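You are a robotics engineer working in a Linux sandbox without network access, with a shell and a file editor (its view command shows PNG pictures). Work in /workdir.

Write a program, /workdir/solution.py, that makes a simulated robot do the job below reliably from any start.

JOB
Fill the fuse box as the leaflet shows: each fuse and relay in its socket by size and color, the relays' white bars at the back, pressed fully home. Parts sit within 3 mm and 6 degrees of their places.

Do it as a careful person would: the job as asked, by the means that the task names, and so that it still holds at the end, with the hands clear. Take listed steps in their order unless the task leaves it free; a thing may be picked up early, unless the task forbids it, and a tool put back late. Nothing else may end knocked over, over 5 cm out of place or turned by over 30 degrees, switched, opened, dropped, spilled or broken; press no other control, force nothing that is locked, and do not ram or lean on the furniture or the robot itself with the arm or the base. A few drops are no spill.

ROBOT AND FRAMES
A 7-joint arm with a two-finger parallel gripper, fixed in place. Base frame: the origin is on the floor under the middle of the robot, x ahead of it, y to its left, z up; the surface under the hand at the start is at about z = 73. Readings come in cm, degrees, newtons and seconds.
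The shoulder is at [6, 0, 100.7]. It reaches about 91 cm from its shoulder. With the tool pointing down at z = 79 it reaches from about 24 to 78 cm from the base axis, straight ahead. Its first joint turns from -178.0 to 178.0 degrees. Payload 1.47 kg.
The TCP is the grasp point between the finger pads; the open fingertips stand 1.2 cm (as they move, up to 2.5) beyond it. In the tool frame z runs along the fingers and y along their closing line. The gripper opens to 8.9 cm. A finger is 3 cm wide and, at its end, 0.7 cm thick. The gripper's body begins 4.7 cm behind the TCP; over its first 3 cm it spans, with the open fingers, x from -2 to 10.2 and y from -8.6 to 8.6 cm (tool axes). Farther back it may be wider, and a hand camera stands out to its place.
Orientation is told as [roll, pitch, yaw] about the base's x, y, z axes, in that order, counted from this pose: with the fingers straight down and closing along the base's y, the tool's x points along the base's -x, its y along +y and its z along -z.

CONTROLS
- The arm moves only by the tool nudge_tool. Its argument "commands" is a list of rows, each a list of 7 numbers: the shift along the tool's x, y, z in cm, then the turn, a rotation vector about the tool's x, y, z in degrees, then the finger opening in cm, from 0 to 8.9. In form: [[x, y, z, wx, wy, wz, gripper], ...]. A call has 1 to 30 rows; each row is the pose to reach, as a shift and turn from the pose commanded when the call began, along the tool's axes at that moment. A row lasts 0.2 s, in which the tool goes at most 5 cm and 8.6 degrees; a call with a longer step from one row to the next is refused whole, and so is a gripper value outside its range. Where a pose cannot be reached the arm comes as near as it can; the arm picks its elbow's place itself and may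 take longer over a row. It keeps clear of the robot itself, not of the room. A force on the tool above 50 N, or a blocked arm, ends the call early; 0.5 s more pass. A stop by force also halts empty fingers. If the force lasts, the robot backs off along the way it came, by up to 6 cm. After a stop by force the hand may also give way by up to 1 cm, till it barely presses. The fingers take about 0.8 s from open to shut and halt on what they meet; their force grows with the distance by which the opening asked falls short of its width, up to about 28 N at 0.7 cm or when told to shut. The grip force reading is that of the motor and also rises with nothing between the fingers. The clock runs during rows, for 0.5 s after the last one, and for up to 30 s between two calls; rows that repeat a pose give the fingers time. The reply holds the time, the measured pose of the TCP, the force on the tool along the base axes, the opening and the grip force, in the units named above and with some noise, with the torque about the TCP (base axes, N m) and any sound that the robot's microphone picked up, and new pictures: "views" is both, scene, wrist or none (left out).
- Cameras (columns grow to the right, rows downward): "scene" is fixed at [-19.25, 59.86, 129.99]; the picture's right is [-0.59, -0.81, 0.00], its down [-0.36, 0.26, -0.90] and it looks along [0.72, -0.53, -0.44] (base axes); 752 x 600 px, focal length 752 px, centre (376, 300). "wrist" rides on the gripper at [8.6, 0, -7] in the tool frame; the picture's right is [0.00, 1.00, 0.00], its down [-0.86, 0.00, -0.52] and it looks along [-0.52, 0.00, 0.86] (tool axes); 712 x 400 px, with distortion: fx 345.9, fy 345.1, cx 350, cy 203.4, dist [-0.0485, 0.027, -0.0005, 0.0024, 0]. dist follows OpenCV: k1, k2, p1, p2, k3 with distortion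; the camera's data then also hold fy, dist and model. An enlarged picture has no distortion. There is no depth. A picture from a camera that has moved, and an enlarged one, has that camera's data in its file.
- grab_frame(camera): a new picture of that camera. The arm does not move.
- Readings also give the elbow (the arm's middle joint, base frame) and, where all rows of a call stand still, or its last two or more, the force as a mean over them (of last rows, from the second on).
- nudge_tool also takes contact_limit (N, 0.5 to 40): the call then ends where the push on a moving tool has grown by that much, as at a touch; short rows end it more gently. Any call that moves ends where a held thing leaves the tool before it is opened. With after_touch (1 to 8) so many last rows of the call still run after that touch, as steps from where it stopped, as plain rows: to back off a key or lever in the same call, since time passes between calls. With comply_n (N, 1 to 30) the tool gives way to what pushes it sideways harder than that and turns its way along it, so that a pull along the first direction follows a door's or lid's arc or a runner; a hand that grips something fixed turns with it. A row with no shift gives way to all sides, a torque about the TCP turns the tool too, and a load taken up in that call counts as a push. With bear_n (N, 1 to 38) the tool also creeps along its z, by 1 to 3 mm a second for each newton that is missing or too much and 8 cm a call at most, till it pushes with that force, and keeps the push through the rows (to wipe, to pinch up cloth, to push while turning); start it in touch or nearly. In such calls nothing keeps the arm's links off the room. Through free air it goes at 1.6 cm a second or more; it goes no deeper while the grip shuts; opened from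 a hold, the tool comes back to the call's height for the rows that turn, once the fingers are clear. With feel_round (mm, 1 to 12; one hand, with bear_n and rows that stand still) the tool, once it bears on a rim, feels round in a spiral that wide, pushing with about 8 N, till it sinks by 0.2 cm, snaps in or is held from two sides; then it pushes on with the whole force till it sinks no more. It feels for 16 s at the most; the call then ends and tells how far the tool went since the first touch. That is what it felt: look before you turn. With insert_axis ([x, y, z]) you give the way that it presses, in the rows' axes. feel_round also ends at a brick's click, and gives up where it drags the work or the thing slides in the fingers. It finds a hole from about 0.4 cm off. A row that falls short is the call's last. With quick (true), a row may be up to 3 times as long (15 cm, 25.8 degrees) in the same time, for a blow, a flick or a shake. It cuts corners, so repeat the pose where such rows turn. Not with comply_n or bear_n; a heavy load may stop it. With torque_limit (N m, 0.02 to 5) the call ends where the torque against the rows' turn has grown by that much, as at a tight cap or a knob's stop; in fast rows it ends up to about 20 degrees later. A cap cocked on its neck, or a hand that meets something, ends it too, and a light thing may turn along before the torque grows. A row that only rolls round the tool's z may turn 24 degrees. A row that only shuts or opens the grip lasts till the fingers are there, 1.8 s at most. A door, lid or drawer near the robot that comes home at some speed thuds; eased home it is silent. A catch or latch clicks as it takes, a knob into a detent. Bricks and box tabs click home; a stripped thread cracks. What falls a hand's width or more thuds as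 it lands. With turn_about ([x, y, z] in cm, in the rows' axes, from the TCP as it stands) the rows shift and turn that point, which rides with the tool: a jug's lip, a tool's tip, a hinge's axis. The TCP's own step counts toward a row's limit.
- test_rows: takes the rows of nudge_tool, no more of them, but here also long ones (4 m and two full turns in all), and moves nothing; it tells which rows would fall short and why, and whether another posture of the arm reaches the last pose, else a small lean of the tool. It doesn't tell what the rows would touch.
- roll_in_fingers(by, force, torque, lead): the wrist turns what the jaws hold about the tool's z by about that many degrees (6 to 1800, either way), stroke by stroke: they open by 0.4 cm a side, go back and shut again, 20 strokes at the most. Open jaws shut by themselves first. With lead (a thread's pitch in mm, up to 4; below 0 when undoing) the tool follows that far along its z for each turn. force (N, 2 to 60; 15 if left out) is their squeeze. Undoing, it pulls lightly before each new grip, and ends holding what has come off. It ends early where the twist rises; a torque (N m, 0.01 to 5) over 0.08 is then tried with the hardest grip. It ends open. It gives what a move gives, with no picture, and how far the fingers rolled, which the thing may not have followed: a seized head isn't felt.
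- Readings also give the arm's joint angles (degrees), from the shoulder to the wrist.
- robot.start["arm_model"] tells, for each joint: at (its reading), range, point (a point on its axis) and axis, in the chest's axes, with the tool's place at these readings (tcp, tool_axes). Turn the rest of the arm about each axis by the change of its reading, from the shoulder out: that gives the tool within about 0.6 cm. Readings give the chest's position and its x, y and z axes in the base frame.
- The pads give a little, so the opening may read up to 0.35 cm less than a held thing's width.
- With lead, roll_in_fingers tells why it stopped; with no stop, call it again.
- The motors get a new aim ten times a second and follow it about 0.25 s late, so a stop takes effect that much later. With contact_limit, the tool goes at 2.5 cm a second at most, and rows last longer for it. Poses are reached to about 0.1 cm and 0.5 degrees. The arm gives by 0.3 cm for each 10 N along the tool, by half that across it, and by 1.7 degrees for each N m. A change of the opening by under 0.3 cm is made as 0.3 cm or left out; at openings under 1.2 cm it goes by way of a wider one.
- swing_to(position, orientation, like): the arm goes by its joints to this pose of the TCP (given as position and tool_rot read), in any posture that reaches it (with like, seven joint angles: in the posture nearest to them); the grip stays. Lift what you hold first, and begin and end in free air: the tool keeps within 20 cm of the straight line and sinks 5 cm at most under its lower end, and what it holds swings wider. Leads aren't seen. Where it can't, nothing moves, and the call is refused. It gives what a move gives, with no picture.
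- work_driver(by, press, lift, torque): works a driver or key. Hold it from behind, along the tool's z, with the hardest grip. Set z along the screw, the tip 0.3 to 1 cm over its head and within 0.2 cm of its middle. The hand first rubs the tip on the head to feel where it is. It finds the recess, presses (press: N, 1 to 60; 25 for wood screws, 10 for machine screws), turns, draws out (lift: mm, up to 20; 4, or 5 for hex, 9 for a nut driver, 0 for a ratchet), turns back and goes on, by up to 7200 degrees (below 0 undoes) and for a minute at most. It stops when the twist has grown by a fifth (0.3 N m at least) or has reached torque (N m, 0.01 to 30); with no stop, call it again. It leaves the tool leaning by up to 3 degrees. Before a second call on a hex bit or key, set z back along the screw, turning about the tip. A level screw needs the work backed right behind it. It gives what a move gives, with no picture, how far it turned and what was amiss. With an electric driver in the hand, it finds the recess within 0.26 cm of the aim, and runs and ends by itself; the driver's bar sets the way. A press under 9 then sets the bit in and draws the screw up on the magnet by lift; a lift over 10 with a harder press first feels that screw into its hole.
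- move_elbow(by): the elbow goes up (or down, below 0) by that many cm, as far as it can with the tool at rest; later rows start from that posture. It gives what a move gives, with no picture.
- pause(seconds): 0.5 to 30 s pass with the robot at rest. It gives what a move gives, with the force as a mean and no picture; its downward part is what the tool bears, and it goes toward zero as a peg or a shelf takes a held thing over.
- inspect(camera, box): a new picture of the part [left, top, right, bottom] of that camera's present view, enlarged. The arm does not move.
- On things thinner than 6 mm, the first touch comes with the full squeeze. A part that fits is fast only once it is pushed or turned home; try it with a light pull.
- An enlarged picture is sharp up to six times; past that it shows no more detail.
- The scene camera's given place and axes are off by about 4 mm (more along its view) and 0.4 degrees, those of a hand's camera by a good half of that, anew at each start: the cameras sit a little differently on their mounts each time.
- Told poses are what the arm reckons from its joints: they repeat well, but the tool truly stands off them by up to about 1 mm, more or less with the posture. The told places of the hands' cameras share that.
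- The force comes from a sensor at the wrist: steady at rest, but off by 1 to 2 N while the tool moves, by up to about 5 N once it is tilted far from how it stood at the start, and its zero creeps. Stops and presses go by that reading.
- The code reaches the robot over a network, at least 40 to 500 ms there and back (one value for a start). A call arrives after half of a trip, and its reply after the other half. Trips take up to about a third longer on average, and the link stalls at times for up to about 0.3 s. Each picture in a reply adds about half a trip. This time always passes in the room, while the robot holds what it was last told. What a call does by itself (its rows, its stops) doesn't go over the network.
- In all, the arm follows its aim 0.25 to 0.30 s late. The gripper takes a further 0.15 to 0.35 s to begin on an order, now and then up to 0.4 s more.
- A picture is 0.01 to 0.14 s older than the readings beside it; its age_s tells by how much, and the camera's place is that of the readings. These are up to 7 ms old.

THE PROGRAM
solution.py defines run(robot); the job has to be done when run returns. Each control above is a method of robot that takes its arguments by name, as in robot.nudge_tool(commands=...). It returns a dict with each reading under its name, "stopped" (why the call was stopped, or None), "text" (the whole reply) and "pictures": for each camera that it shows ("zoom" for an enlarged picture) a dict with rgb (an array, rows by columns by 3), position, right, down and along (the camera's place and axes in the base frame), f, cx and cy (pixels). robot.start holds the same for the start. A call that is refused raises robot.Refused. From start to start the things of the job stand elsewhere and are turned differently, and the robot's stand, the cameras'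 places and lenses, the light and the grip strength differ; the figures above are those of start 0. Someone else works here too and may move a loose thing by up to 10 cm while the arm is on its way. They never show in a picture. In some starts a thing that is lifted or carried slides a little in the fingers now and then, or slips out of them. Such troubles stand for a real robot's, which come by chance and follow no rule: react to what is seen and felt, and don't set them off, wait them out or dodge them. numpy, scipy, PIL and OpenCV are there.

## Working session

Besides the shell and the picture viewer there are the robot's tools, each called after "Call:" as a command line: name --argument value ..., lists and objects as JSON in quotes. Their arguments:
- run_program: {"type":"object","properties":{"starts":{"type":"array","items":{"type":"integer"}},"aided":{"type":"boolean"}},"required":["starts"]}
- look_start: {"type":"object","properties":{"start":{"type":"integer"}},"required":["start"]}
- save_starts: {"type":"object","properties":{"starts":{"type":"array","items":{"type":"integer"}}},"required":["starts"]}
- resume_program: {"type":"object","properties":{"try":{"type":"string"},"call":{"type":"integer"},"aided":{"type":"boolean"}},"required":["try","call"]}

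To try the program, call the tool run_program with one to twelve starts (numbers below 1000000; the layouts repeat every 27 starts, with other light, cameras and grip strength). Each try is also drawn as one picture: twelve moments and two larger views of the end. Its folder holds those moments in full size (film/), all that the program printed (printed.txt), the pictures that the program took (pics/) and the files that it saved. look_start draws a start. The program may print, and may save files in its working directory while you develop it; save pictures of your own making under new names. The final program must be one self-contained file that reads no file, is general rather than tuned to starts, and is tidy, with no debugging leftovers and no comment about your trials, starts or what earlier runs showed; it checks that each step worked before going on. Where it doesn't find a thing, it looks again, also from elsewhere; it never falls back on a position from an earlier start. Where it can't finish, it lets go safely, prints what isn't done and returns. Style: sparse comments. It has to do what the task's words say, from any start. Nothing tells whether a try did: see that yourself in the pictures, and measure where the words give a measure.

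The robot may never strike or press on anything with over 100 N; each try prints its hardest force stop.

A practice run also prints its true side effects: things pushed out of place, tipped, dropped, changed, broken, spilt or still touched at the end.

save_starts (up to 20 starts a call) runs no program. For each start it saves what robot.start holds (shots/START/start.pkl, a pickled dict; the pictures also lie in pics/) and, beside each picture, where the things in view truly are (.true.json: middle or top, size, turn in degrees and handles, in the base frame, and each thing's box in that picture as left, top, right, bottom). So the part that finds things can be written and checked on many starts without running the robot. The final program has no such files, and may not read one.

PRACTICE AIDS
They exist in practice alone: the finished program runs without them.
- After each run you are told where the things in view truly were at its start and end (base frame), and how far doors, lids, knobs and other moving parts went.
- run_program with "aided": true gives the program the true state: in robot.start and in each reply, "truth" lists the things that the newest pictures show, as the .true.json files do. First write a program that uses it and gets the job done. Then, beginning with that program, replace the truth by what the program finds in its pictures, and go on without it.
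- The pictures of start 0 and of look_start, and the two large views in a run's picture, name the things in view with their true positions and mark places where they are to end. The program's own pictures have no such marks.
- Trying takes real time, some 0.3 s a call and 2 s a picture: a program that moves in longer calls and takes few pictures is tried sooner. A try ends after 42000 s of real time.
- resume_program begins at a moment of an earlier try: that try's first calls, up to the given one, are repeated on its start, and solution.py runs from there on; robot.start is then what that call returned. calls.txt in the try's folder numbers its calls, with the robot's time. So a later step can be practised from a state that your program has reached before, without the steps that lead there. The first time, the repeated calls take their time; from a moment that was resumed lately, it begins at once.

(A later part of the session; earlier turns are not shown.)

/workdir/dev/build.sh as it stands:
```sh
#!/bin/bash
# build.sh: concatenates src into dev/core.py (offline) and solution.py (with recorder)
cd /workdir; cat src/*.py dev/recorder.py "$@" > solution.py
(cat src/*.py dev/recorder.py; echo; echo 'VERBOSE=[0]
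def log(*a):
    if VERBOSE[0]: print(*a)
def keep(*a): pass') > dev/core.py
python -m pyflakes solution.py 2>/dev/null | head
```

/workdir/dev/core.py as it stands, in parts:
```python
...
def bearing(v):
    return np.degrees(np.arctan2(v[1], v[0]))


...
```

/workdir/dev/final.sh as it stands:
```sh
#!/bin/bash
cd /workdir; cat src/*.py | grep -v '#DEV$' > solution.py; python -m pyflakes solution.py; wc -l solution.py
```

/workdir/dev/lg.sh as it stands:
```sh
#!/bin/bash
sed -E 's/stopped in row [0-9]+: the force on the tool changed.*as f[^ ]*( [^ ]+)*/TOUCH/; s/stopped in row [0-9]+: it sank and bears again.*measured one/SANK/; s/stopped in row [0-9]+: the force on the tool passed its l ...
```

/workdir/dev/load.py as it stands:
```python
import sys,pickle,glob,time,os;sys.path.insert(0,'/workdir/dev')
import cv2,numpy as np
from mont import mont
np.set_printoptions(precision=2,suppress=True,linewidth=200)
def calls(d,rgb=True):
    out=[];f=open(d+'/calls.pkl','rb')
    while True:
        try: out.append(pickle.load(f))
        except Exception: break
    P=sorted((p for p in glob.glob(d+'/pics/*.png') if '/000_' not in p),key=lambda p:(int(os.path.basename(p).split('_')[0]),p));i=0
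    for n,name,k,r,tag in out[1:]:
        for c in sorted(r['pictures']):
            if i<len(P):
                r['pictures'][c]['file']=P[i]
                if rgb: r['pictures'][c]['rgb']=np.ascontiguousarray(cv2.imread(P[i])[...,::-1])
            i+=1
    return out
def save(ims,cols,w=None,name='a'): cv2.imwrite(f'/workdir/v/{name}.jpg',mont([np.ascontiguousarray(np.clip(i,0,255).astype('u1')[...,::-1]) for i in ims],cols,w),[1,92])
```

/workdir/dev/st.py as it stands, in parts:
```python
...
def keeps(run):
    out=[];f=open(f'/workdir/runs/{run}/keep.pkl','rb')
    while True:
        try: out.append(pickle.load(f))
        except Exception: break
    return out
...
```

```bash
cd /workdir/dev; ./lg.sh 042_start226 | grep -v -E 'settle|REFUSED|by line|posture' | tail -45; python - <<'E'
from st import *
for w,recs,kind,T,share,length,colour,extra in keeps('042_start226'):
    if w=='seen' and colour=='yellow' and kind[0]=='c': print(recs[0][0],T[:3,3],[bearing(T[:,i]).round() for i in (0,2)])
E
```

```text
 seen [ 63.49 -33.46 75.61] 3 green maxi fuse [ 63.52 -33.46 75.9 ] [-0. -0. 1.] 0.94 31
 seen [ 52.74 -36.71 73.81] 3 orange maxi fuse [ 52.87 -36.5 73.46] [-0. 1. -0.] 0.89 47
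 box spot [64.78 -4.28 77.93] 0.58 31
 box spot [59.12 -3.33 78.15] 0.53 24
 box spot [ 59.08 -13.24 78.18] 0.44 33
 box spot [57.79 -6.63 78.04] 0.42 35
 box spot [68.43 -2.6 79.19] 0.47 17
 box spot [56.16 -4.4 79.11] 0.45 21
 box spot [57.53 0.09 78.04] 0.43 24
 box spot [ 62.97 -13.49 77.86] 0.42 26
 box spot [69.6 -4.39 77.85] 0.4 24
 box spot [68.38 -7.24 79.2 ] 0.41 17
 box spot [ 64.49 -12.95 78.3 ] 0.4 18
 box spot [61.13 0.35 78.46] 0.38 20
 seen [64.78 -4.28 77.93] 3 yellow cartridge fuse [64.78 -4.27 77.92] [ 0.01 -1. 0. ] 0.91 30
SOCKET cartridge fuse 5 (yellow) call 176 time (1337, 124, 176)
 drag 176 [64.78 -4.27 77.92] [-1.3 -0.75 0. ] -29.999999999999993 24.999999999999957 [np.float64(-53.0), np.float64(-46.0), np.float64(37.0)]
 on it [ 0.02 0. -0.08] [-0.3 0.5 0.7]
 on it [-0.03 0. -0.08] [0.9 0.9 1.5]
 dragged [-1.33 -0.58 -0.07] [1.2 1.4 2.4]
 seen [63.53 -5.04 77.93] 3 yellow cartridge fuse [63.49 -5.01 77.86] [-0.01 1. -0.01] 0.93 29
 pick 194 yellow cartridge fuse [63.49 -5.01 77.86] cost 9.0 width 3.1 open 4.5 skew -15 lean 1 -> 0
 hover [-0. -0.03 0.07] 0.3 0.92 9.0
 gap 3.28 [-0.1 0.9 -0.1]
 load -0.1
 load 0.2
 held [ 0.03 -0.23 0.02] [-8.08 6.94 0.98] 0.82 11.5 SLID 0.51
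 seen [ 44.42 -11.49 73.79] 3 yellow cartridge fuse [ 44.44 -11.56 73.66] [-0.01 -1. -0. ] 0.91 34
 pick 225 yellow cartridge fuse [ 44.44 -11.56 73.66] cost 7.2 width 1.7 open 2.9 skew 0 lean 45 -> 45
 hover [-0.04 0.01 -0.04] 0.4 0.92 7.7
 gap 1.68 [-0.1 0.7 -0.4]
 load 0.1
 load 0.3
 box error [ 0.02 -0. 0.01] 5 0.003
 held [ 0.01 0.01 -0.01] [-0.05 -0.01 -0.16] 0.89 4.5 
 held [ 0. -0.01 0.01] [ 0.23 -0.14 -0.08] 0.94 4.5 
 over 249 [ 0.02 -0.02 0.2 ] [ 0.17 -0.36 -0.11] [-0.1 1.4 0.3] None 
 down 250 [ 0.03 -0.02 -0.18] [ 0.27 -0.43 -0.18] [0.2 1.1 0.9] TOUCH 
 felt 251 [ 0.03 0.1 -0.75] [ 2.17 0.53 -0.58] [-0.2 1.2 -0.2] SANK 
 held [-0.02 0.02 -0.03] [0.73 0.03 0.39] 0.8 5.8 
 sunk 252 [ 0.01 0.14 -0.78] [ 2.91 0.54 -0.19] [-0.2 1.2 -0.2] SANK 
 touch [ 0.05 -0.06 0.28] [-0.2 1.2 0.6]
 press 262 [ 0.02 -0.08 -0.02] [-4.1 1.6 13. ] snap None
 press 263 [-0.01 -0.08 -0.02] [-0.8 1.6 18.5] None
 press 264 [-0.01 -0.07 -0.03] [-1.7 0.8 21.3] None
169 [63.95 -4.9  77.91] [np.float64(-53.0), np.float64(37.0)]
186 [62.45 -5.17 77.87] [np.float64(99.0), np.float64(9.0)]
218 [ 44.6  -12.59  73.66] [np.float64(9.0), np.float64(99.0)]
```

```bash
cd /workdir; dev/build.sh; dev/final.sh 2>/dev/null; python dev/lint.py; cp solution.py dev/final_v8.py; cp -r src dev/src_v8; diff dev/final_v7.py solution.py; rm -rf runs/037_start224/pics/[2-9][0-9][0-9][0-9]_*
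```

```text
1847 solution.py
unused ['_', '__str__', 'run']
undefined []
long []
257c257,259
< HUES = {"red": 0, "orange": 28, "yellow": 53, "green": 138, "blue": 218, "pink": 321}
---
> # Hue and saturation. Pink takes on red from a tray beside it.
> COLOURS = {"red": (0, 0.55), "orange": (25, 0.55), "yellow": (53, 0.55), "green": (130, 0.55),
>            "blue": (218, 0.55), "pink": (340, 0.3)}
839c841,843
<         colour = min(HUES, key=lambda name: abs((hue(shade) - HUES[name] + 180) % 360 - 180))
---
>         hues, saturations = np.transpose(list(COLOURS.values()))
>         misses = np.abs((hue(shade) - hues + 180) % 360 - 180) + 40 * np.abs(np.ptp(shade) / shade.max() - saturations)
>         colour = list(COLOURS)[misses.argmin()]
927a932,936
>     def surplus(self, part):
>         """Whether more parts like this one are known than there are sockets left for them."""
>         alike = [other for other in self.parts if (other.kind, other.colour) == (part.kind, part.colour)]
>         return len(alike) > sum(socket.takes(part) for socket in SOCKETS if socket not in self.filled)
> 
1191a1201,1211
> def finger_room(part, moves, obstacles):
>     """How much room upright fingers find on both sides of a part, after each of the moves."""
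>     room = 0
>     for axis, aside in itertools.product(np.flatnonzero(np.abs(part.T[2, :3]) < 0.7), np.linspace(-1.4, 1.4, 5)):
>         opening = grasps(part.kind, axis)[0] + 0.6
>         tips = pose(turn(Z, bearing(part.T[:, axis]) + 90) @ turn(Y, 180), apply(part.T, part.kind.gripped_at(axis)))
>         tools = moves @ tips @ pose(position=(aside, 0, -fingertip(opening)))
>         room = np.maximum(room, clearance(tools, finger_solids(opening), obstacles, 0.5))
>     return room
> 
> 
1193c1213
<     """A pose for the shut fingertips on a hemmed-in part, and the slide that gives it most room."""
---
>     """The first and last pose of the shut fingertips that slide a hemmed-in part to where it has most room."""
1196,1200c1216,1225
<     lengths = np.arange(1, 7, 0.5)
<     slides = (turn(Z, np.arange(0, 360, 15)) @ X)[:, None] * lengths[:, None]
<     gaps = clearance(shifted(part.T, slides.reshape(-1, 3)), part.kind.solids, walls, 2.5).reshape(-1, len(lengths))
<     merit = gaps + 6 * np.minimum(np.minimum.accumulate(gaps, 1), 0) - 0.15 * lengths
<     merit -= 0.3 * np.maximum(norm((part.middle + slides)[..., :2]) - 82, 0)
---
>     ways, lengths, twists = grid(np.arange(0, 360, 15), np.arange(0.5, 7, 0.5), np.arange(-45, 46, 15)).T
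>     slides = turn(Z, ways) @ X * lengths[:, None]
>     moves = np.array([pose(turn(Z, share * twists), part.middle + share * slides) @ pose(position=-part.middle)
>                       for share in np.linspace(0, 1, 25)])
>     gaps = np.array([clearance(move @ part.T, part.kind.solids, walls, 2.5) for move in moves])
>     passable = np.flatnonzero(gaps.min(0) > min(gaps[0, 0], 0) - 0.2)
>     merit = gaps[-1] + 5 * finger_room(part, moves[-1], walls) + 10 * np.minimum(gaps[1:].min(0), 0)
>     under = np.r_[part.middle[:2], heights.min() - 1.5] + slides
>     too_far, over_edge = np.maximum([norm(under[:, :2]) - 82, distance(under, obstacles) + 1], 0)
>     merit -= 0.15 * lengths + 0.005 * np.abs(twists) + 0.3 * too_far + 5 * over_edge
1206,1210c1231,1237
<     for slide in slides.reshape(-1, 3)[np.argsort(-merit.ravel())[:60]]:
<         costs = strain + sum(crowding(shifted(tools, by), hand_solids(0, 0), obstacles, 90)
<                              for by in np.linspace(0, slide, 5))
<         if np.isfinite(costs.min()):
<             return tools[costs.argmin()], slide
---
>     usable = np.isfinite(strain + crowding(tools, hand_solids(0, 0), obstacles, 90))
>     for i in passable[np.argsort(-merit[passable])[:500]]:
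>         paths = moves[::4, i, None] @ tools[usable]
>         costs = crowding(paths.reshape(-1, 4, 4), hand_solids(0, 0), obstacles, 90)
>         costs = costs.reshape(paths.shape[:2]).sum(0) + strain[usable]
>         if np.isfinite(costs).any():
>             return paths[[0, -1], costs.argmin()]
1386a1414
> PUSHES = (14, 20, 23, 26, 29, 32, 35, 38, 38)  # in small steps, so that a part snaps home gently
1439a1468
>         known = [part for part in known if not scene.surplus(part)]
1544,1545c1573,1574
<         views = [hand.close_up(part.middle, 3.5)]
<         fit = fit_part(views, part.kind, part.T, scene.blockers(part.middle), (0.2, *FINE), (0.1, 2))
---
>         views, blockers = [hand.close_up(part.middle, 3.5)], scene.blockers(part.middle)
>         fit = fit_part(views, part.kind, part.T, blockers, (0.2, *FINE), (0.1, 2))
1549a1579,1580
>         elif colour_of(views, fit, scene.white, blockers) not in (part.colour, None):
>             raise Trouble("the part shows another colour from close by")
1633c1664
<         tool, slide = plan_drag(hand.chain, part, self.scene.obstacles(part))
---
>         tool, end = plan_drag(hand.chain, part, self.scene.obstacles(part))
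1638c1669,1670
<         hand.shift(slide, step=0.4, contact_limit=14)
---
>         start = hand.T
>         hand.line(end @ inv(tool) @ start, step=0.4, contact_limit=14)
1640c1672
<         self.find_again(replace(part, T=shifted(part.T, (hand.position - tool[:3, 3]) * (1, 1, 0))))
---
>         self.find_again(replace(part, T=hand.T @ inv(start) @ part.T))
1720c1752
<         for force in (14, 22, 30, 38, 38) if -0.25 < proud() < HALF_IN + socket.kind.pin / 2 else ():
---
>         for force in PUSHES if -0.25 < proud() < HALF_IN + socket.kind.pin / 2 else ():
1794c1826
<                 self.failed = []
---
>                 self.failed, vain_searches = [], 0
1796c1828,1829
<                     if socket not in self.scene.filled:
---
>                     vain_searches += socket in self.scene.missing()
>                     if socket not in self.scene.filled and vain_searches <= tries / 2:
```

Call:
run_program --starts '[229,231,232,233,235,236,238,239,251]'

```text
start 229: the program ran to its end; ended at 2265 s after 1416 calls; force stops 1, the hardest at 50 N; side effects: none; picture: runs/043_start229/film.png
truly, at the start (base frame, cm): black large relay middle [46.0, -32.8, 74.4], turned -45.0 degrees; grey large relay middle [68.5, -34.3, 75.5], turned 90.0 degrees; grey large relay middle [68.5, 28.5, 75.5], turned 180.0 degrees; black large relay middle [83.8, 19.0, 74.4], turned -91.0 degrees; blue small relay middle [81.5, -25.0, 73.8], turned -19.0 degrees; black small relay middle [62.9, 31.4, 75.5], turned 90.0 degrees; blue small relay middle [68.6, -44.9, 73.8], turned -164.0 degrees; black small relay middle [82.6, 28.9, 73.8], turned 160.0 degrees; pink cartridge fuse middle [80.4, -34.0, 73.6], turned -89.0 degrees; green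 cartridge fuse middle [80.5, 39.3, 73.6], turned 83.0 degrees; red cartridge fuse middle [54.9, 42.5, 73.6], turned 40.0 degrees; pink cartridge fuse middle [69.0, 45.1, 73.6], turned 63.0 degrees; yellow cartridge fuse middle [66.2, 16.5, 73.6], turned 53.0 degrees; green cartridge fuse middle [68.5, 22.7, 75.3], turned -90.0 degrees; orange maxi fuse middle [49.5, -19.1, 73.4], turned -60.0 degrees; yellow maxi fuse middle [68.5, -22.7, 75.3], turned -90.0 degrees
truly, at the end (base frame, cm): black large relay middle [75.7, 7.8, 78.0], turned 179.0 degrees; grey large relay middle [75.7, -2.6, 78.0], turned -180.0 degrees; grey large relay middle [75.7, 2.6, 78.0], turned 180.0 degrees; black large relay middle [75.7, -7.8, 78.0], turned -180.0 degrees; blue small relay middle [71.5, 7.8, 78.0], turned 179.0 degrees; black small relay middle [71.5, 2.6, 78.0], turned -180.0 degrees; blue small relay middle [71.5, -2.6, 78.0], turned 180.0 degrees; black small relay middle [71.5, -7.8, 78.0], turned -179.0 degrees; pink cartridge fuse middle [67.7, 8.5, 77.8], turned 0.0 degrees; green cartridge fuse middle [67.7, -8.5, 77.7], turned -179.0 degrees; red cartridge fuse middle [67.7, 1.7, 77.8], turned 179.0 degrees; pink cartridge fuse middle [67.7, -1.7, 77.8], turned 180.0 degrees; yellow cartridge fuse middle [67.7, -5.1, 77.8], turned -180.0 degrees; green cartridge fuse middle [67.7, 5.1, 77.8], turned 0.0 degrees; orange maxi fuse middle [63.5, -5.1, 77.7], turned -180.0 degrees; yellow maxi fuse middle [63.5, 5.1, 77.7], turned -180.0 degrees
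maxi fuse 3 (blue): the part slipped out of the fingers
Every socket is filled.

start 231: the program ran to its end; ended at 2233 s after 1218 calls; force stops 1, the hardest at 50 N; side effects: none; picture: runs/043_start231/film.png
truly, at the start (base frame, cm): black large relay middle [40.7, -39.9, 74.4], turned -67.0 degrees; grey large relay middle [50.7, -47.4, 74.4], turned 30.0 degrees; grey large relay middle [58.5, 23.5, 75.5], turned 180.0 degrees; black large relay middle [64.1, 17.7, 75.5], turned 180.0 degrees; blue small relay middle [72.0, -29.5, 73.8], turned -82.0 degrees; black small relay middle [52.9, 26.4, 75.5], turned 90.0 degrees; blue small relay middle [56.9, -48.4, 73.8], turned -88.0 degrees; black small relay middle [73.3, 26.2, 73.8], turned 94.0 degrees; pink cartridge fuse middle [77.3, -36.2, 73.6], turned 77.0 degrees; green cartridge fuse middle [79.3, 26.0, 73.6], turned -9.0 degrees; red cartridge fuse middle [49.9, 41.2, 73.6], turned 26.0 degrees; pink cartridge fuse middle [66.4, 43.5, 73.6], turned -78.0 degrees; yellow cartridge fuse middle [45.2, 12.0, 73.6], turned -56.0 degrees; green cartridge fuse middle [58.5, 17.7, 75.3], turned -90.0 degrees; orange maxi fuse middle [40.1, -31.8, 73.4], turned 83.0 degrees; yellow maxi fuse middle [58.5, -27.7, 75.3], turned -90.0 degrees
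truly, at the end (base frame, cm): black large relay middle [65.7, -12.8, 78.0], turned 179.0 degrees; grey large relay middle [65.7, -7.6, 78.0], turned -179.0 degrees; grey large relay middle [65.7, -2.4, 78.0], turned 180.0 degrees; black large relay middle [65.7, 2.8, 78.0], turned -180.0 degrees; blue small relay middle [61.5, -7.6, 78.0], turned -180.0 degrees; black small relay middle [61.5, -2.4, 78.0], turned -179.0 degrees; blue small relay middle [61.5, 2.8, 78.0], turned 179.0 degrees; black small relay middle [61.5, -12.8, 78.0], turned 180.0 degrees; pink cartridge fuse middle [57.7, -6.7, 77.8], turned 180.0 degrees; green cartridge fuse middle [57.7, -13.5, 77.8], turned 180.0 degrees; red cartridge fuse middle [57.7, -3.3, 77.8], turned 180.0 degrees; pink cartridge fuse middle [57.7, 3.5, 77.8], turned 0.0 degrees; yellow cartridge fuse middle [57.7, -10.1, 77.8], turned 179.0 degrees; green cartridge fuse middle [57.7, 0.1, 77.8], turned 0.0 degrees; orange maxi fuse middle [53.5, -10.1, 77.7], turned 180.0 degrees; yellow maxi fuse middle [53.5, 0.1, 77.7], turned 180.0 degrees
Every socket is filled.

start 232: the program ran to its end; ended at 2476 s after 1498 calls; force stops 4, the hardest at 58 N; side effects: none; picture: runs/043_start232/film.png
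truly, at the start (base frame, cm): black large relay middle [45.3, -22.4, 74.4], turned 86.0 degrees; grey large relay middle [72.0, -32.7, 74.4], turned -175.0 degrees; grey large relay middle [63.5, 38.5, 75.5], turned 180.0 degrees; black large relay middle [79.7, 36.8, 74.4], turned -5.0 degrees; blue small relay middle [77.0, -11.4, 73.8], turned 87.0 degrees; black small relay middle [40.7, 35.8, 73.8], turned 130.0 degrees; blue small relay middle [75.6, -24.2, 73.8], turned 89.0 degrees; black small relay middle [69.1, 38.5, 75.5], turned 90.0 degrees; pink cartridge fuse middle [76.2, -18.2, 73.6], turned -129.0 degrees; green cartridge fuse middle [77.2, 48.4, 73.6], turned -177.0 degrees; red cartridge fuse middle [42.8, 49.7, 73.6], turned -13.0 degrees; pink cartridge fuse middle [71.2, 53.2, 73.6], turned -95.0 degrees; yellow cartridge fuse middle [51.4, 25.7, 73.6], turned -109.0 degrees; green cartridge fuse middle [63.5, 32.7, 75.3], turned -90.0 degrees; orange maxi fuse middle [57.9, -21.4, 75.3], turned -90.0 degrees; yellow maxi fuse middle [63.5, -12.7, 75.3], turned -90.0 degrees
truly, at the end (base frame, cm): black large relay middle [70.7, 17.8, 78.0], turned -180.0 degrees; grey large relay middle [70.7, 7.4, 78.0], turned 180.0 degrees; grey large relay middle [70.7, 12.6, 78.0], turned -180.0 degrees; black large relay middle [70.7, 2.2, 78.0], turned -180.0 degrees; blue small relay middle [66.5, 17.8, 78.0], turned -180.0 degrees; black small relay middle [66.5, 2.2, 78.0], turned 180.0 degrees; blue small relay middle [66.5, 7.4, 78.0], turned 180.0 degrees; black small relay middle [66.5, 12.6, 78.0], turned -180.0 degrees; pink cartridge fuse middle [62.7, 18.5, 77.8], turned 0.0 degrees; green cartridge fuse middle [62.7, 1.5, 77.8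], turned 179.0 degrees; red cartridge fuse middle [62.7, 11.7, 77.8], turned 180.0 degrees; pink cartridge fuse middle [62.7, 8.3, 77.8], turned -180.0 degrees; yellow cartridge fuse middle [62.7, 4.9, 77.8], turned -180.0 degrees; green cartridge fuse middle [62.7, 15.1, 77.8], turned 0.0 degrees; orange maxi fuse middle [58.5, 4.9, 77.7], turned 180.0 degrees; yellow maxi fuse middle [58.5, 15.1, 77.7], turned 180.0 degrees
large relay 1 (black): the blades did not find the socket
Every socket is filled.

start 233: the program ran to its end; ended at 2197 s after 1268 calls; force stops 0; side effects: none; picture: runs/043_start233/film.png
truly, at the start (base frame, cm): black large relay middle [63.8, -49.8, 74.4], turned -157.0 degrees; grey large relay middle [58.5, -39.3, 75.5], turned 90.0 degrees; grey large relay middle [66.5, 22.2, 75.5], turned -173.0 degrees; black large relay middle [72.8, 17.1, 75.5], turned -173.0 degrees; blue small relay middle [73.9, -16.2, 73.8], turned 177.0 degrees; black small relay middle [49.5, 18.6, 73.8], turned 130.0 degrees; blue small relay middle [76.2, -41.7, 73.8], turned 85.0 degrees; black small relay middle [72.1, 22.8, 75.5], turned 97.0 degrees; pink cartridge fuse middle [73.0, -28.8, 73.6], turned -161.0 degrees; green cartridge fuse middle [68.2, 41.4, 73.6], turned -55.0 degrees; red cartridge fuse middle [43.4, 24.6, 73.6], turned 180.0 degrees; pink cartridge fuse middle [44.1, 37.0, 73.6], turned -104.0 degrees; yellow cartridge fuse middle [39.3, 2.8, 73.6], turned -9.0 degrees; green cartridge fuse middle [67.2, 16.4, 75.3], turned -83.0 degrees; orange maxi fuse middle [52.9, -36.4, 75.3], turned -90.0 degrees; yellow maxi fuse middle [61.8, -20.4, 73.4], turned 89.0 degrees
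truly, at the end (base frame, cm): black large relay middle [65.7, -12.8, 78.0], turned -180.0 degrees; grey large relay middle [65.7, -2.4, 78.0], turned 180.0 degrees; grey large relay middle [65.7, -7.6, 78.0], turned 180.0 degrees; black large relay middle [65.7, 2.8, 78.0], turned -180.0 degrees; blue small relay middle [61.5, -7.6, 78.0], turned -180.0 degrees; black small relay middle [61.5, -12.8, 78.0], turned -180.0 degrees; blue small relay middle [61.5, 2.8, 78.0], turned 180.0 degrees; black small relay middle [61.5, -2.4, 78.0], turned -179.0 degrees; pink cartridge fuse middle [57.7, -6.7, 77.7], turned -180.0 degrees; green cartridge fuse middle [57.7, -13.5, 77.8], turned 179.0 degrees; red cartridge fuse middle [57.7, -3.3, 77.8], turned 179.0 degrees; pink cartridge fuse middle [57.7, 3.5, 77.8], turned 0.0 degrees; yellow cartridge fuse middle [57.7, -10.1, 77.8], turned -180.0 degrees; green cartridge fuse middle [57.7, 0.1, 77.8], turned 0.0 degrees; orange maxi fuse middle [53.5, -10.1, 77.7], turned 0.0 degrees; yellow maxi fuse middle [53.5, 0.1, 77.7], turned 180.0 degrees
Every socket is filled.

start 235: the program ran to its end; ended at 2208 s after 1366 calls; force stops 1, the hardest at 50 N; side effects: none; picture: runs/043_start235/film.png
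truly, at the start (base frame, cm): black large relay middle [64.9, -51.0, 74.4], turned 12.0 degrees; grey large relay middle [58.5, -34.3, 75.5], turned 90.0 degrees; grey large relay middle [58.5, 28.5, 75.5], turned 180.0 degrees; black large relay middle [67.7, 14.8, 74.8], turned 90.0 degrees; blue small relay middle [72.4, -16.0, 73.8], turned -160.0 degrees; black small relay middle [52.9, 31.4, 75.5], turned 90.0 degrees; blue small relay middle [78.8, -37.5, 73.8], turned -167.0 degrees; black small relay middle [79.2, 18.1, 73.8], turned 180.0 degrees; pink cartridge fuse middle [64.1, -28.5, 75.3], turned 180.0 degrees; green cartridge fuse middle [78.1, 29.5, 73.6], turned 173.0 degrees; red cartridge fuse middle [44.7, 33.4, 73.6], turned 47.0 degrees; pink cartridge fuse middle [58.5, 34.3, 75.3], turned 90.0 degrees; yellow cartridge fuse middle [43.1, 4.2, 73.6], turned -14.0 degrees; green cartridge fuse middle [58.2, 15.5, 73.6], turned 45.0 degrees; orange maxi fuse middle [51.9, -41.5, 73.4], turned -105.0 degrees; yellow maxi fuse middle [58.5, -22.7, 75.3], turned -90.0 degrees
truly, at the end (base frame, cm): black large relay middle [65.7, 7.8, 78.0], turned 180.0 degrees; grey large relay middle [65.7, 2.6, 78.0], turned 180.0 degrees; grey large relay middle [65.7, -2.6, 78.0], turned 180.0 degrees; black large relay middle [65.7, -7.8, 78.0], turned 180.0 degrees; blue small relay middle [61.5, 7.8, 78.0], turned 180.0 degrees; black small relay middle [61.5, 2.6, 78.0], turned -180.0 degrees; blue small relay middle [61.5, -2.6, 78.0], turned 179.0 degrees; black small relay middle [61.5, -7.8, 78.0], turned 180.0 degrees; pink cartridge fuse middle [57.7, -1.7, 77.8], turned 180.0 degrees; green cartridge fuse middle [57.7, 5.1, 77.7],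 turned -180.0 degrees; red cartridge fuse middle [57.7, 1.7, 77.8], turned 180.0 degrees; pink cartridge fuse middle [57.7, 8.5, 77.8], turned -180.0 degrees; yellow cartridge fuse middle [57.7, -5.1, 77.8], turned 180.0 degrees; green cartridge fuse middle [57.7, -8.5, 77.8], turned 179.0 degrees; orange maxi fuse middle [53.5, -5.1, 77.7], turned 180.0 degrees; yellow maxi fuse middle [53.5, 5.1, 77.7], turned 180.0 degrees
maxi fuse 5 (orange): the part slipped out of the fingers
Every socket is filled.

start 236: the program ran to its end; ended at 2919 s after 1598 calls; force stops 3, the hardest at 50 N; side effects: none; picture: runs/043_start236/film.png
truly, at the start (base frame, cm): black large relay middle [43.4, -15.1, 74.4], turned -39.0 degrees; grey large relay middle [58.5, -9.3, 75.5], turned 90.0 degrees; grey large relay middle [60.7, 57.4, 75.5], turned -167.0 degrees; black large relay middle [67.5, 53.0, 75.5], turned -167.0 degrees; blue small relay middle [67.6, 9.7, 73.8], turned 98.0 degrees; black small relay middle [31.7, 45.7, 73.8], turned -135.0 degrees; blue small relay middle [71.7, -6.1, 73.8], turned -68.0 degrees; black small relay middle [66.2, 58.6, 75.5], turned 103.0 degrees; pink cartridge fuse middle [72.0, 0.0, 73.6], turned 89.0 degrees; green cartridge fuse middle [65.0, 64.3, 75.3], turned 103.0 degrees; red cartridge fuse middle [47.2, 61.5, 73.6], turned -93.0 degrees; pink cartridge fuse middle [59.5, 63.1, 75.3], turned 103.0 degrees; yellow cartridge fuse middle [51.4, 40.2, 73.8], turned 97.0 degrees; green cartridge fuse middle [64.3, 41.2, 73.6], turned -27.0 degrees; orange maxi fuse middle [52.9, -6.4, 75.3], turned -90.0 degrees; yellow maxi fuse middle [59.2, 9.2, 73.4], turned -10.0 degrees
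truly, at the end (base frame, cm): black large relay middle [65.7, 17.2, 78.0], turned 180.0 degrees; grey large relay middle [65.7, 27.6, 78.0], turned -179.0 degrees; grey large relay middle [65.7, 22.4, 78.0], turned 180.0 degrees; black large relay middle [65.7, 32.8, 78.0], turned -180.0 degrees; blue small relay middle [61.5, 32.8, 78.0], turned -180.0 degrees; black small relay middle [61.5, 17.2, 78.0], turned 180.0 degrees; blue small relay middle [61.5, 22.4, 78.0], turned 180.0 degrees; black small relay middle [61.5, 27.6, 78.0], turned 180.0 degrees; pink cartridge fuse middle [57.7, 23.3, 77.8], turned 179.0 degrees; green cartridge fuse middle [57.7, 16.5, 77.8], turned 0.0 degrees; red cartridge fuse middle [57.7, 26.7, 77.8], turned -180.0 degrees; pink cartridge fuse middle [57.7, 33.5, 77.8], turned 180.0 degrees; yellow cartridge fuse middle [57.7, 19.9, 77.8], turned -1.0 degrees; green cartridge fuse middle [57.7, 30.1, 77.8], turned -180.0 degrees; orange maxi fuse middle [53.5, 33.5, 77.7], turned 180.0 degrees; yellow maxi fuse middle [53.5, 16.5, 77.7], turned 180.0 degrees
large relay 4 (black): the part is no longer where it was
small relay 4 (black): the part slipped out of the fingers
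Every socket is filled.

start 238: the program ran to its end; ended at 2773 s after 1513 calls; force stops 1, the hardest at 50 N; side effects: none; picture: runs/043_start238/film.png
truly, at the start (base frame, cm): black large relay middle [46.1, -40.4, 74.4], turned 106.0 degrees; grey large relay middle [77.6, -36.7, 74.4], turned -163.0 degrees; grey large relay middle [60.5, 32.1, 75.5], turned -179.0 degrees; black large relay middle [74.1, 20.0, 74.4], turned -49.0 degrees; blue small relay middle [64.6, -20.9, 75.5], turned -171.0 degrees; black small relay middle [54.8, 34.9, 75.5], turned 91.0 degrees; blue small relay middle [86.0, -29.6, 73.8], turned -165.0 degrees; black small relay middle [73.2, 33.2, 73.8], turned 104.0 degrees; pink cartridge fuse middle [74.6, -27.2, 73.6], turned 113.0 degrees; green cartridge fuse middle [65.9, 38.0, 75.3], turned 91.0 degrees; red cartridge fuse middle [51.6, 43.4, 73.6], turned -39.0 degrees; pink cartridge fuse middle [60.3, 37.9, 75.3], turned 91.0 degrees; yellow cartridge fuse middle [42.4, 12.7, 73.6], turned 59.0 degrees; green cartridge fuse middle [60.6, 26.3, 75.3], turned -89.0 degrees; orange maxi fuse middle [50.6, -31.6, 73.4], turned 92.0 degrees; yellow maxi fuse middle [59.1, -21.7, 75.3], turned -81.0 degrees
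truly, at the end (base frame, cm): black large relay middle [70.7, -7.8, 78.0], turned 180.0 degrees; grey large relay middle [70.7, -2.6, 78.0], turned -180.0 degrees; grey large relay middle [70.7, 2.6, 78.0], turned -180.0 degrees; black large relay middle [70.7, 7.8, 78.0], turned 180.0 degrees; blue small relay middle [66.5, 7.8, 78.0], turned 180.0 degrees; black small relay middle [66.5, 2.6, 78.0], turned 180.0 degrees; blue small relay middle [66.5, -2.6, 78.0], turned 180.0 degrees; black small relay middle [66.5, -7.8, 78.0], turned 179.0 degrees; pink cartridge fuse middle [62.7, -1.7, 77.8], turned 180.0 degrees; green cartridge fuse middle [62.7, 5.1, 77.8], turned 180.0 degrees; red cartridge fuse middle [62.7, 1.7, 77.8], turned 180.0 degrees; pink cartridge fuse middle [62.7, 8.5, 77.8], turned -180.0 degrees; yellow cartridge fuse middle [62.7, -5.1, 77.8], turned 180.0 degrees; green cartridge fuse middle [62.7, -8.5, 77.8], turned 0.0 degrees; orange maxi fuse middle [58.5, -5.1, 77.7], turned 0.0 degrees; yellow maxi fuse middle [58.5, -8.5, 77.7], turned 180.0 degrees
small relay 2 (black): the part slipped out of the fingers
small relay 3 (blue): the way is not clear
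Every socket is filled.

start 239: the program ran to its end; ended at 2585 s after 1574 calls; force stops 2, the hardest at 50 N; side effects: none; picture: runs/043_start239/film.png
truly, at the start (base frame, cm): black large relay middle [49.6, -53.4, 74.4], turned -174.0 degrees; grey large relay middle [58.5, -44.3, 75.5], turned 90.0 degrees; grey large relay middle [58.5, 18.5, 75.5], turned 180.0 degrees; black large relay middle [70.9, 11.6, 74.4], turned -64.0 degrees; blue small relay middle [69.3, -29.2, 73.8], turned -34.0 degrees; black small relay middle [52.9, 21.4, 75.5], turned 90.0 degrees; blue small relay middle [79.3, -43.2, 73.8], turned 59.0 degrees; black small relay middle [76.1, 15.6, 73.8], turned 179.0 degrees; pink cartridge fuse middle [64.1, -38.5, 75.3], turned 180.0 degrees; green cartridge fuse middle [76.4, 22.1, 73.6], turned 159.0 degrees; red cartridge fuse middle [52.9, 27.2, 75.3], turned -90.0 degrees; pink cartridge fuse middle [58.5, 24.3, 75.3], turned 90.0 degrees; yellow cartridge fuse middle [38.4, -8.0, 73.6], turned 71.0 degrees; green cartridge fuse middle [59.1, 5.5, 73.6], turned 56.0 degrees; orange maxi fuse middle [41.2, -37.4, 73.4], turned -1.0 degrees; yellow maxi fuse middle [51.9, -25.7, 73.4], turned -173.0 degrees
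truly, at the end (base frame, cm): black large relay middle [65.7, -17.8, 78.0], turned -180.0 degrees; grey large relay middle [65.7, -12.6, 78.0], turned 180.0 degrees; grey large relay middle [65.7, -7.4, 78.0], turned 180.0 degrees; black large relay middle [65.7, -2.2, 78.0], turned 180.0 degrees; blue small relay middle [61.5, -12.6, 78.0], turned -180.0 degrees; black small relay middle [61.5, -7.4, 78.0], turned 180.0 degrees; blue small relay middle [61.5, -2.2, 78.0], turned 180.0 degrees; black small relay middle [61.5, -17.8, 78.0], turned -179.0 degrees; pink cartridge fuse middle [57.7, -1.5, 77.8], turned -179.0 degrees; green cartridge fuse middle [57.7, -4.9, 77.7], turned 179.0 degrees; red cartridge fuse middle [57.7, -8.3, 77.8], turned 0.0 degrees; pink cartridge fuse middle [57.7, -11.7, 77.7], turned -180.0 degrees; yellow cartridge fuse middle [57.7, -15.1, 77.8], turned -180.0 degrees; green cartridge fuse middle [57.7, -18.5, 77.8], turned 180.0 degrees; orange maxi fuse middle [53.5, -1.5, 77.7], turned 180.0 degrees; yellow maxi fuse middle [53.5, -4.9, 77.7], turned 180.0 degrees
maxi fuse 1 (orange): the part slipped out of the fingers
maxi fuse 5 (orange): the part is no longer where it was
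Every socket is filled.

start 251: the program ran to its end; ended at 2528 s after 1275 calls; force stops 1, the hardest at 50 N; side effects: none; picture: runs/043_start251/film.png
truly, at the start (base frame, cm): black large relay middle [47.9, -43.8, 74.4], turned 6.0 degrees; grey large relay middle [62.2, -43.6, 74.4], turned -60.0 degrees; grey large relay middle [58.5, 28.5, 75.5], turned 180.0 degrees; black large relay middle [75.6, 22.2, 74.4], turned -29.0 degrees; blue small relay middle [64.1, -22.7, 75.5], turned 180.0 degrees; black small relay middle [40.4, 25.8, 73.8], turned 122.0 degrees; blue small relay middle [64.1, -34.3, 75.5], turned -90.0 degrees; black small relay middle [69.8, 28.1, 73.8], turned -10.0 degrees; pink cartridge fuse middle [77.4, -30.2, 73.6], turned 113.0 degrees; green cartridge fuse middle [64.1, 34.3, 75.3], turned 90.0 degrees; red cartridge fuse middle [42.5, 34.5, 73.6], turned 7.0 degrees; pink cartridge fuse middle [58.5, 34.3, 75.3], turned 90.0 degrees; yellow cartridge fuse middle [39.2, 5.4, 73.6], turned -146.0 degrees; green cartridge fuse middle [62.2, 15.7, 73.6], turned 17.0 degrees; orange maxi fuse middle [35.4, -24.5, 73.4], turned 42.0 degrees; yellow maxi fuse middle [58.5, -22.7, 75.3], turned -90.0 degrees
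truly, at the end (base frame, cm): black large relay middle [65.7, -7.8, 78.0], turned 180.0 degrees; grey large relay middle [65.7, -2.6, 78.0], turned 180.0 degrees; grey large relay middle [65.7, 2.6, 78.0], turned 180.0 degrees; black large relay middle [65.7, 7.8, 78.0], turned -180.0 degrees; blue small relay middle [61.5, 7.8, 78.0], turned -180.0 degrees; black small relay middle [61.5, -7.8, 78.0], turned 180.0 degrees; blue small relay middle [61.5, -2.6, 78.0], turned 180.0 degrees; black small relay middle [61.5, 2.6, 78.0], turned 180.0 degrees; pink cartridge fuse middle [57.7, -1.7, 77.7], turned 180.0 degrees; green cartridge fuse middle [57.7, 5.1, 77.8], turned 180.0 degrees; red cartridge fuse middle [57.7, 1.7, 77.8], turned 179.0 degrees; pink cartridge fuse middle [57.7, 8.5, 77.8], turned 178.0 degrees; yellow cartridge fuse middle [57.7, -5.1, 77.8], turned -180.0 degrees; green cartridge fuse middle [57.7, -8.5, 77.8], turned -180.0 degrees; orange maxi fuse middle [53.5, -5.1, 77.7], turned 180.0 degrees; yellow maxi fuse middle [53.5, 5.1, 77.7], turned 180.0 degrees
Every socket is filled.
```

```bash
cd /workdir; cmp solution.py dev/final_v8.py && echo same; cd dev; python meas.py 043; python ends.py 043
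```

```text
same
start229 all: xy max 0.07, z -0.09..0.01, turn max 2.1, share min 0.71 | maxi z [-0.08 -0.05 -0.07 -0.09 -0.05 -0.04]
start231 all: xy max 0.07, z -0.10..0.03, turn max 2.8, share min 0.65 | maxi z [ 0.   -0.08 -0.05 -0.05 -0.02 -0.04]
start232 all: xy max 0.12, z -0.04..0.07, turn max 3.8, share min 0.67 | maxi z [-0.02  0.01 -0.02 -0.01  0.01 -0.01]
start233 all: xy max 0.09, z -0.12..-0.02, turn max 2.2, share min 0.63 | maxi z [-0.06 -0.04 -0.09 -0.06 -0.05 -0.06]
start235 all: xy max 0.12, z -0.14..0.04, turn max 3.4, share min 0.62 | maxi z [-0.01 -0.02 -0.01 -0.03 -0.04 -0.03]
start236 all: xy max 0.09, z -0.07..0.05, turn max 3.9, share min 0.59 | maxi z [-0.05 -0.01 -0.04 -0.03  0.02 -0.07]
start238 all: xy max 0.08, z -0.06..0.04, turn max 2.2, share min 0.65 | maxi z [-0.02 -0.04  0.01 -0.03 -0.06 -0.03]
start239 all: xy max 0.06, z -0.13..0.01, turn max 4.1, share min 0.63 | maxi z [-0.02 -0.13 -0.06 -0.03 -0.02 -0.05]
start251 all: xy max 0.08, z -0.10..0.05, turn max 3.2, share min 0.62 | maxi z [ 0.04  0.   -0.07 -0.07 -0.01 -0.02]
```

View /workdir/dev/v/a.jpg

```text
The path /workdir/dev/v/a.jpg does not exist. Please provide a valid path.
```

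View /workdir/dev/v/b.jpg

```text
The path /workdir/dev/v/b.jpg does not exist. Please provide a valid path.
```

```bash
cd /workdir; cat dev/ends.py; ls -lt v | head
```

```text
from st import *
import json
ims=[];sc=[]
for d in sorted(glob.glob(f'/workdir/runs/{sys.argv[1]}_*')):
    P=sorted(glob.glob(d+'/pics/*_wrist.png'),key=lambda p:int(os.path.basename(p).split('_')[0]))
    if os.path.exists(d+'/log.txt'):
        n=[int(l.split()[1]) for l in open(d+'/log.txt') if l.startswith('END') and 'leaf' not in l][0];P=[c[3]['pictures']['wrist']['file'] for c in calls(d,False)[1:n+1] if c[1]=='grab_frame']
    P=P[-3:]
    V=[]
    for p in P:
        t=json.load(open(p[:-3]+'json'));t['rgb']=np.ascontiguousarray(cv2.imread(p)[...,::-1]);V.append(t)
    if 'position' not in V[0]: print(V[0].keys())
    t=min(V,key=lambda t:t['position'][0]);v=View(t)
    c=v.on_plane([v.centre+(0,48)],78.5)[0]
    A=np.array([np.eye(3)-np.outer(u,u) for u in [View(t).T[:3,:3]@turn(X,8)@Z for t in V]]);c=np.linalg.solve(A.sum(0),sum(a@np.array(t['position']) for a,t in zip(A,V)))
    im=np.ascontiguousarray(v.sample(sheet(flat_pose(c[0],c[1],78.5,180),(11,13),16)).astype('u1'))
    cv2.putText(im,d.split('_')[-1],(4,16),0,0.6,(255,0,0),2);ims.append(im)
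    F=sorted(glob.glob(d+'/film/*.png'));a,b=(cv2.imread(f)[100:520,:,::-1] for f in (F[0],F[-1]))
    m=np.ascontiguousarray((a//2+b//2));cv2.putText(m,d.split('_')[-1],(4,26),0,1,(255,0,0),2);sc.append(m)
save(ims,4);save(sc,3,560,'b')
total 5184
-rw-r--r-- 1 agent agent  259752 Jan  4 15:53 b.jpg
-rw-r--r-- 1 agent agent  304755 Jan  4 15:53 a.jpg
-rw-r--r-- 1 agent agent  103325 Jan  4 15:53 c.jpg
-rw-r--r-- 1 agent agent 2317953 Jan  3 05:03 top.png
-rw-r--r-- 1 agent agent 2311465 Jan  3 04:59 a.png
```

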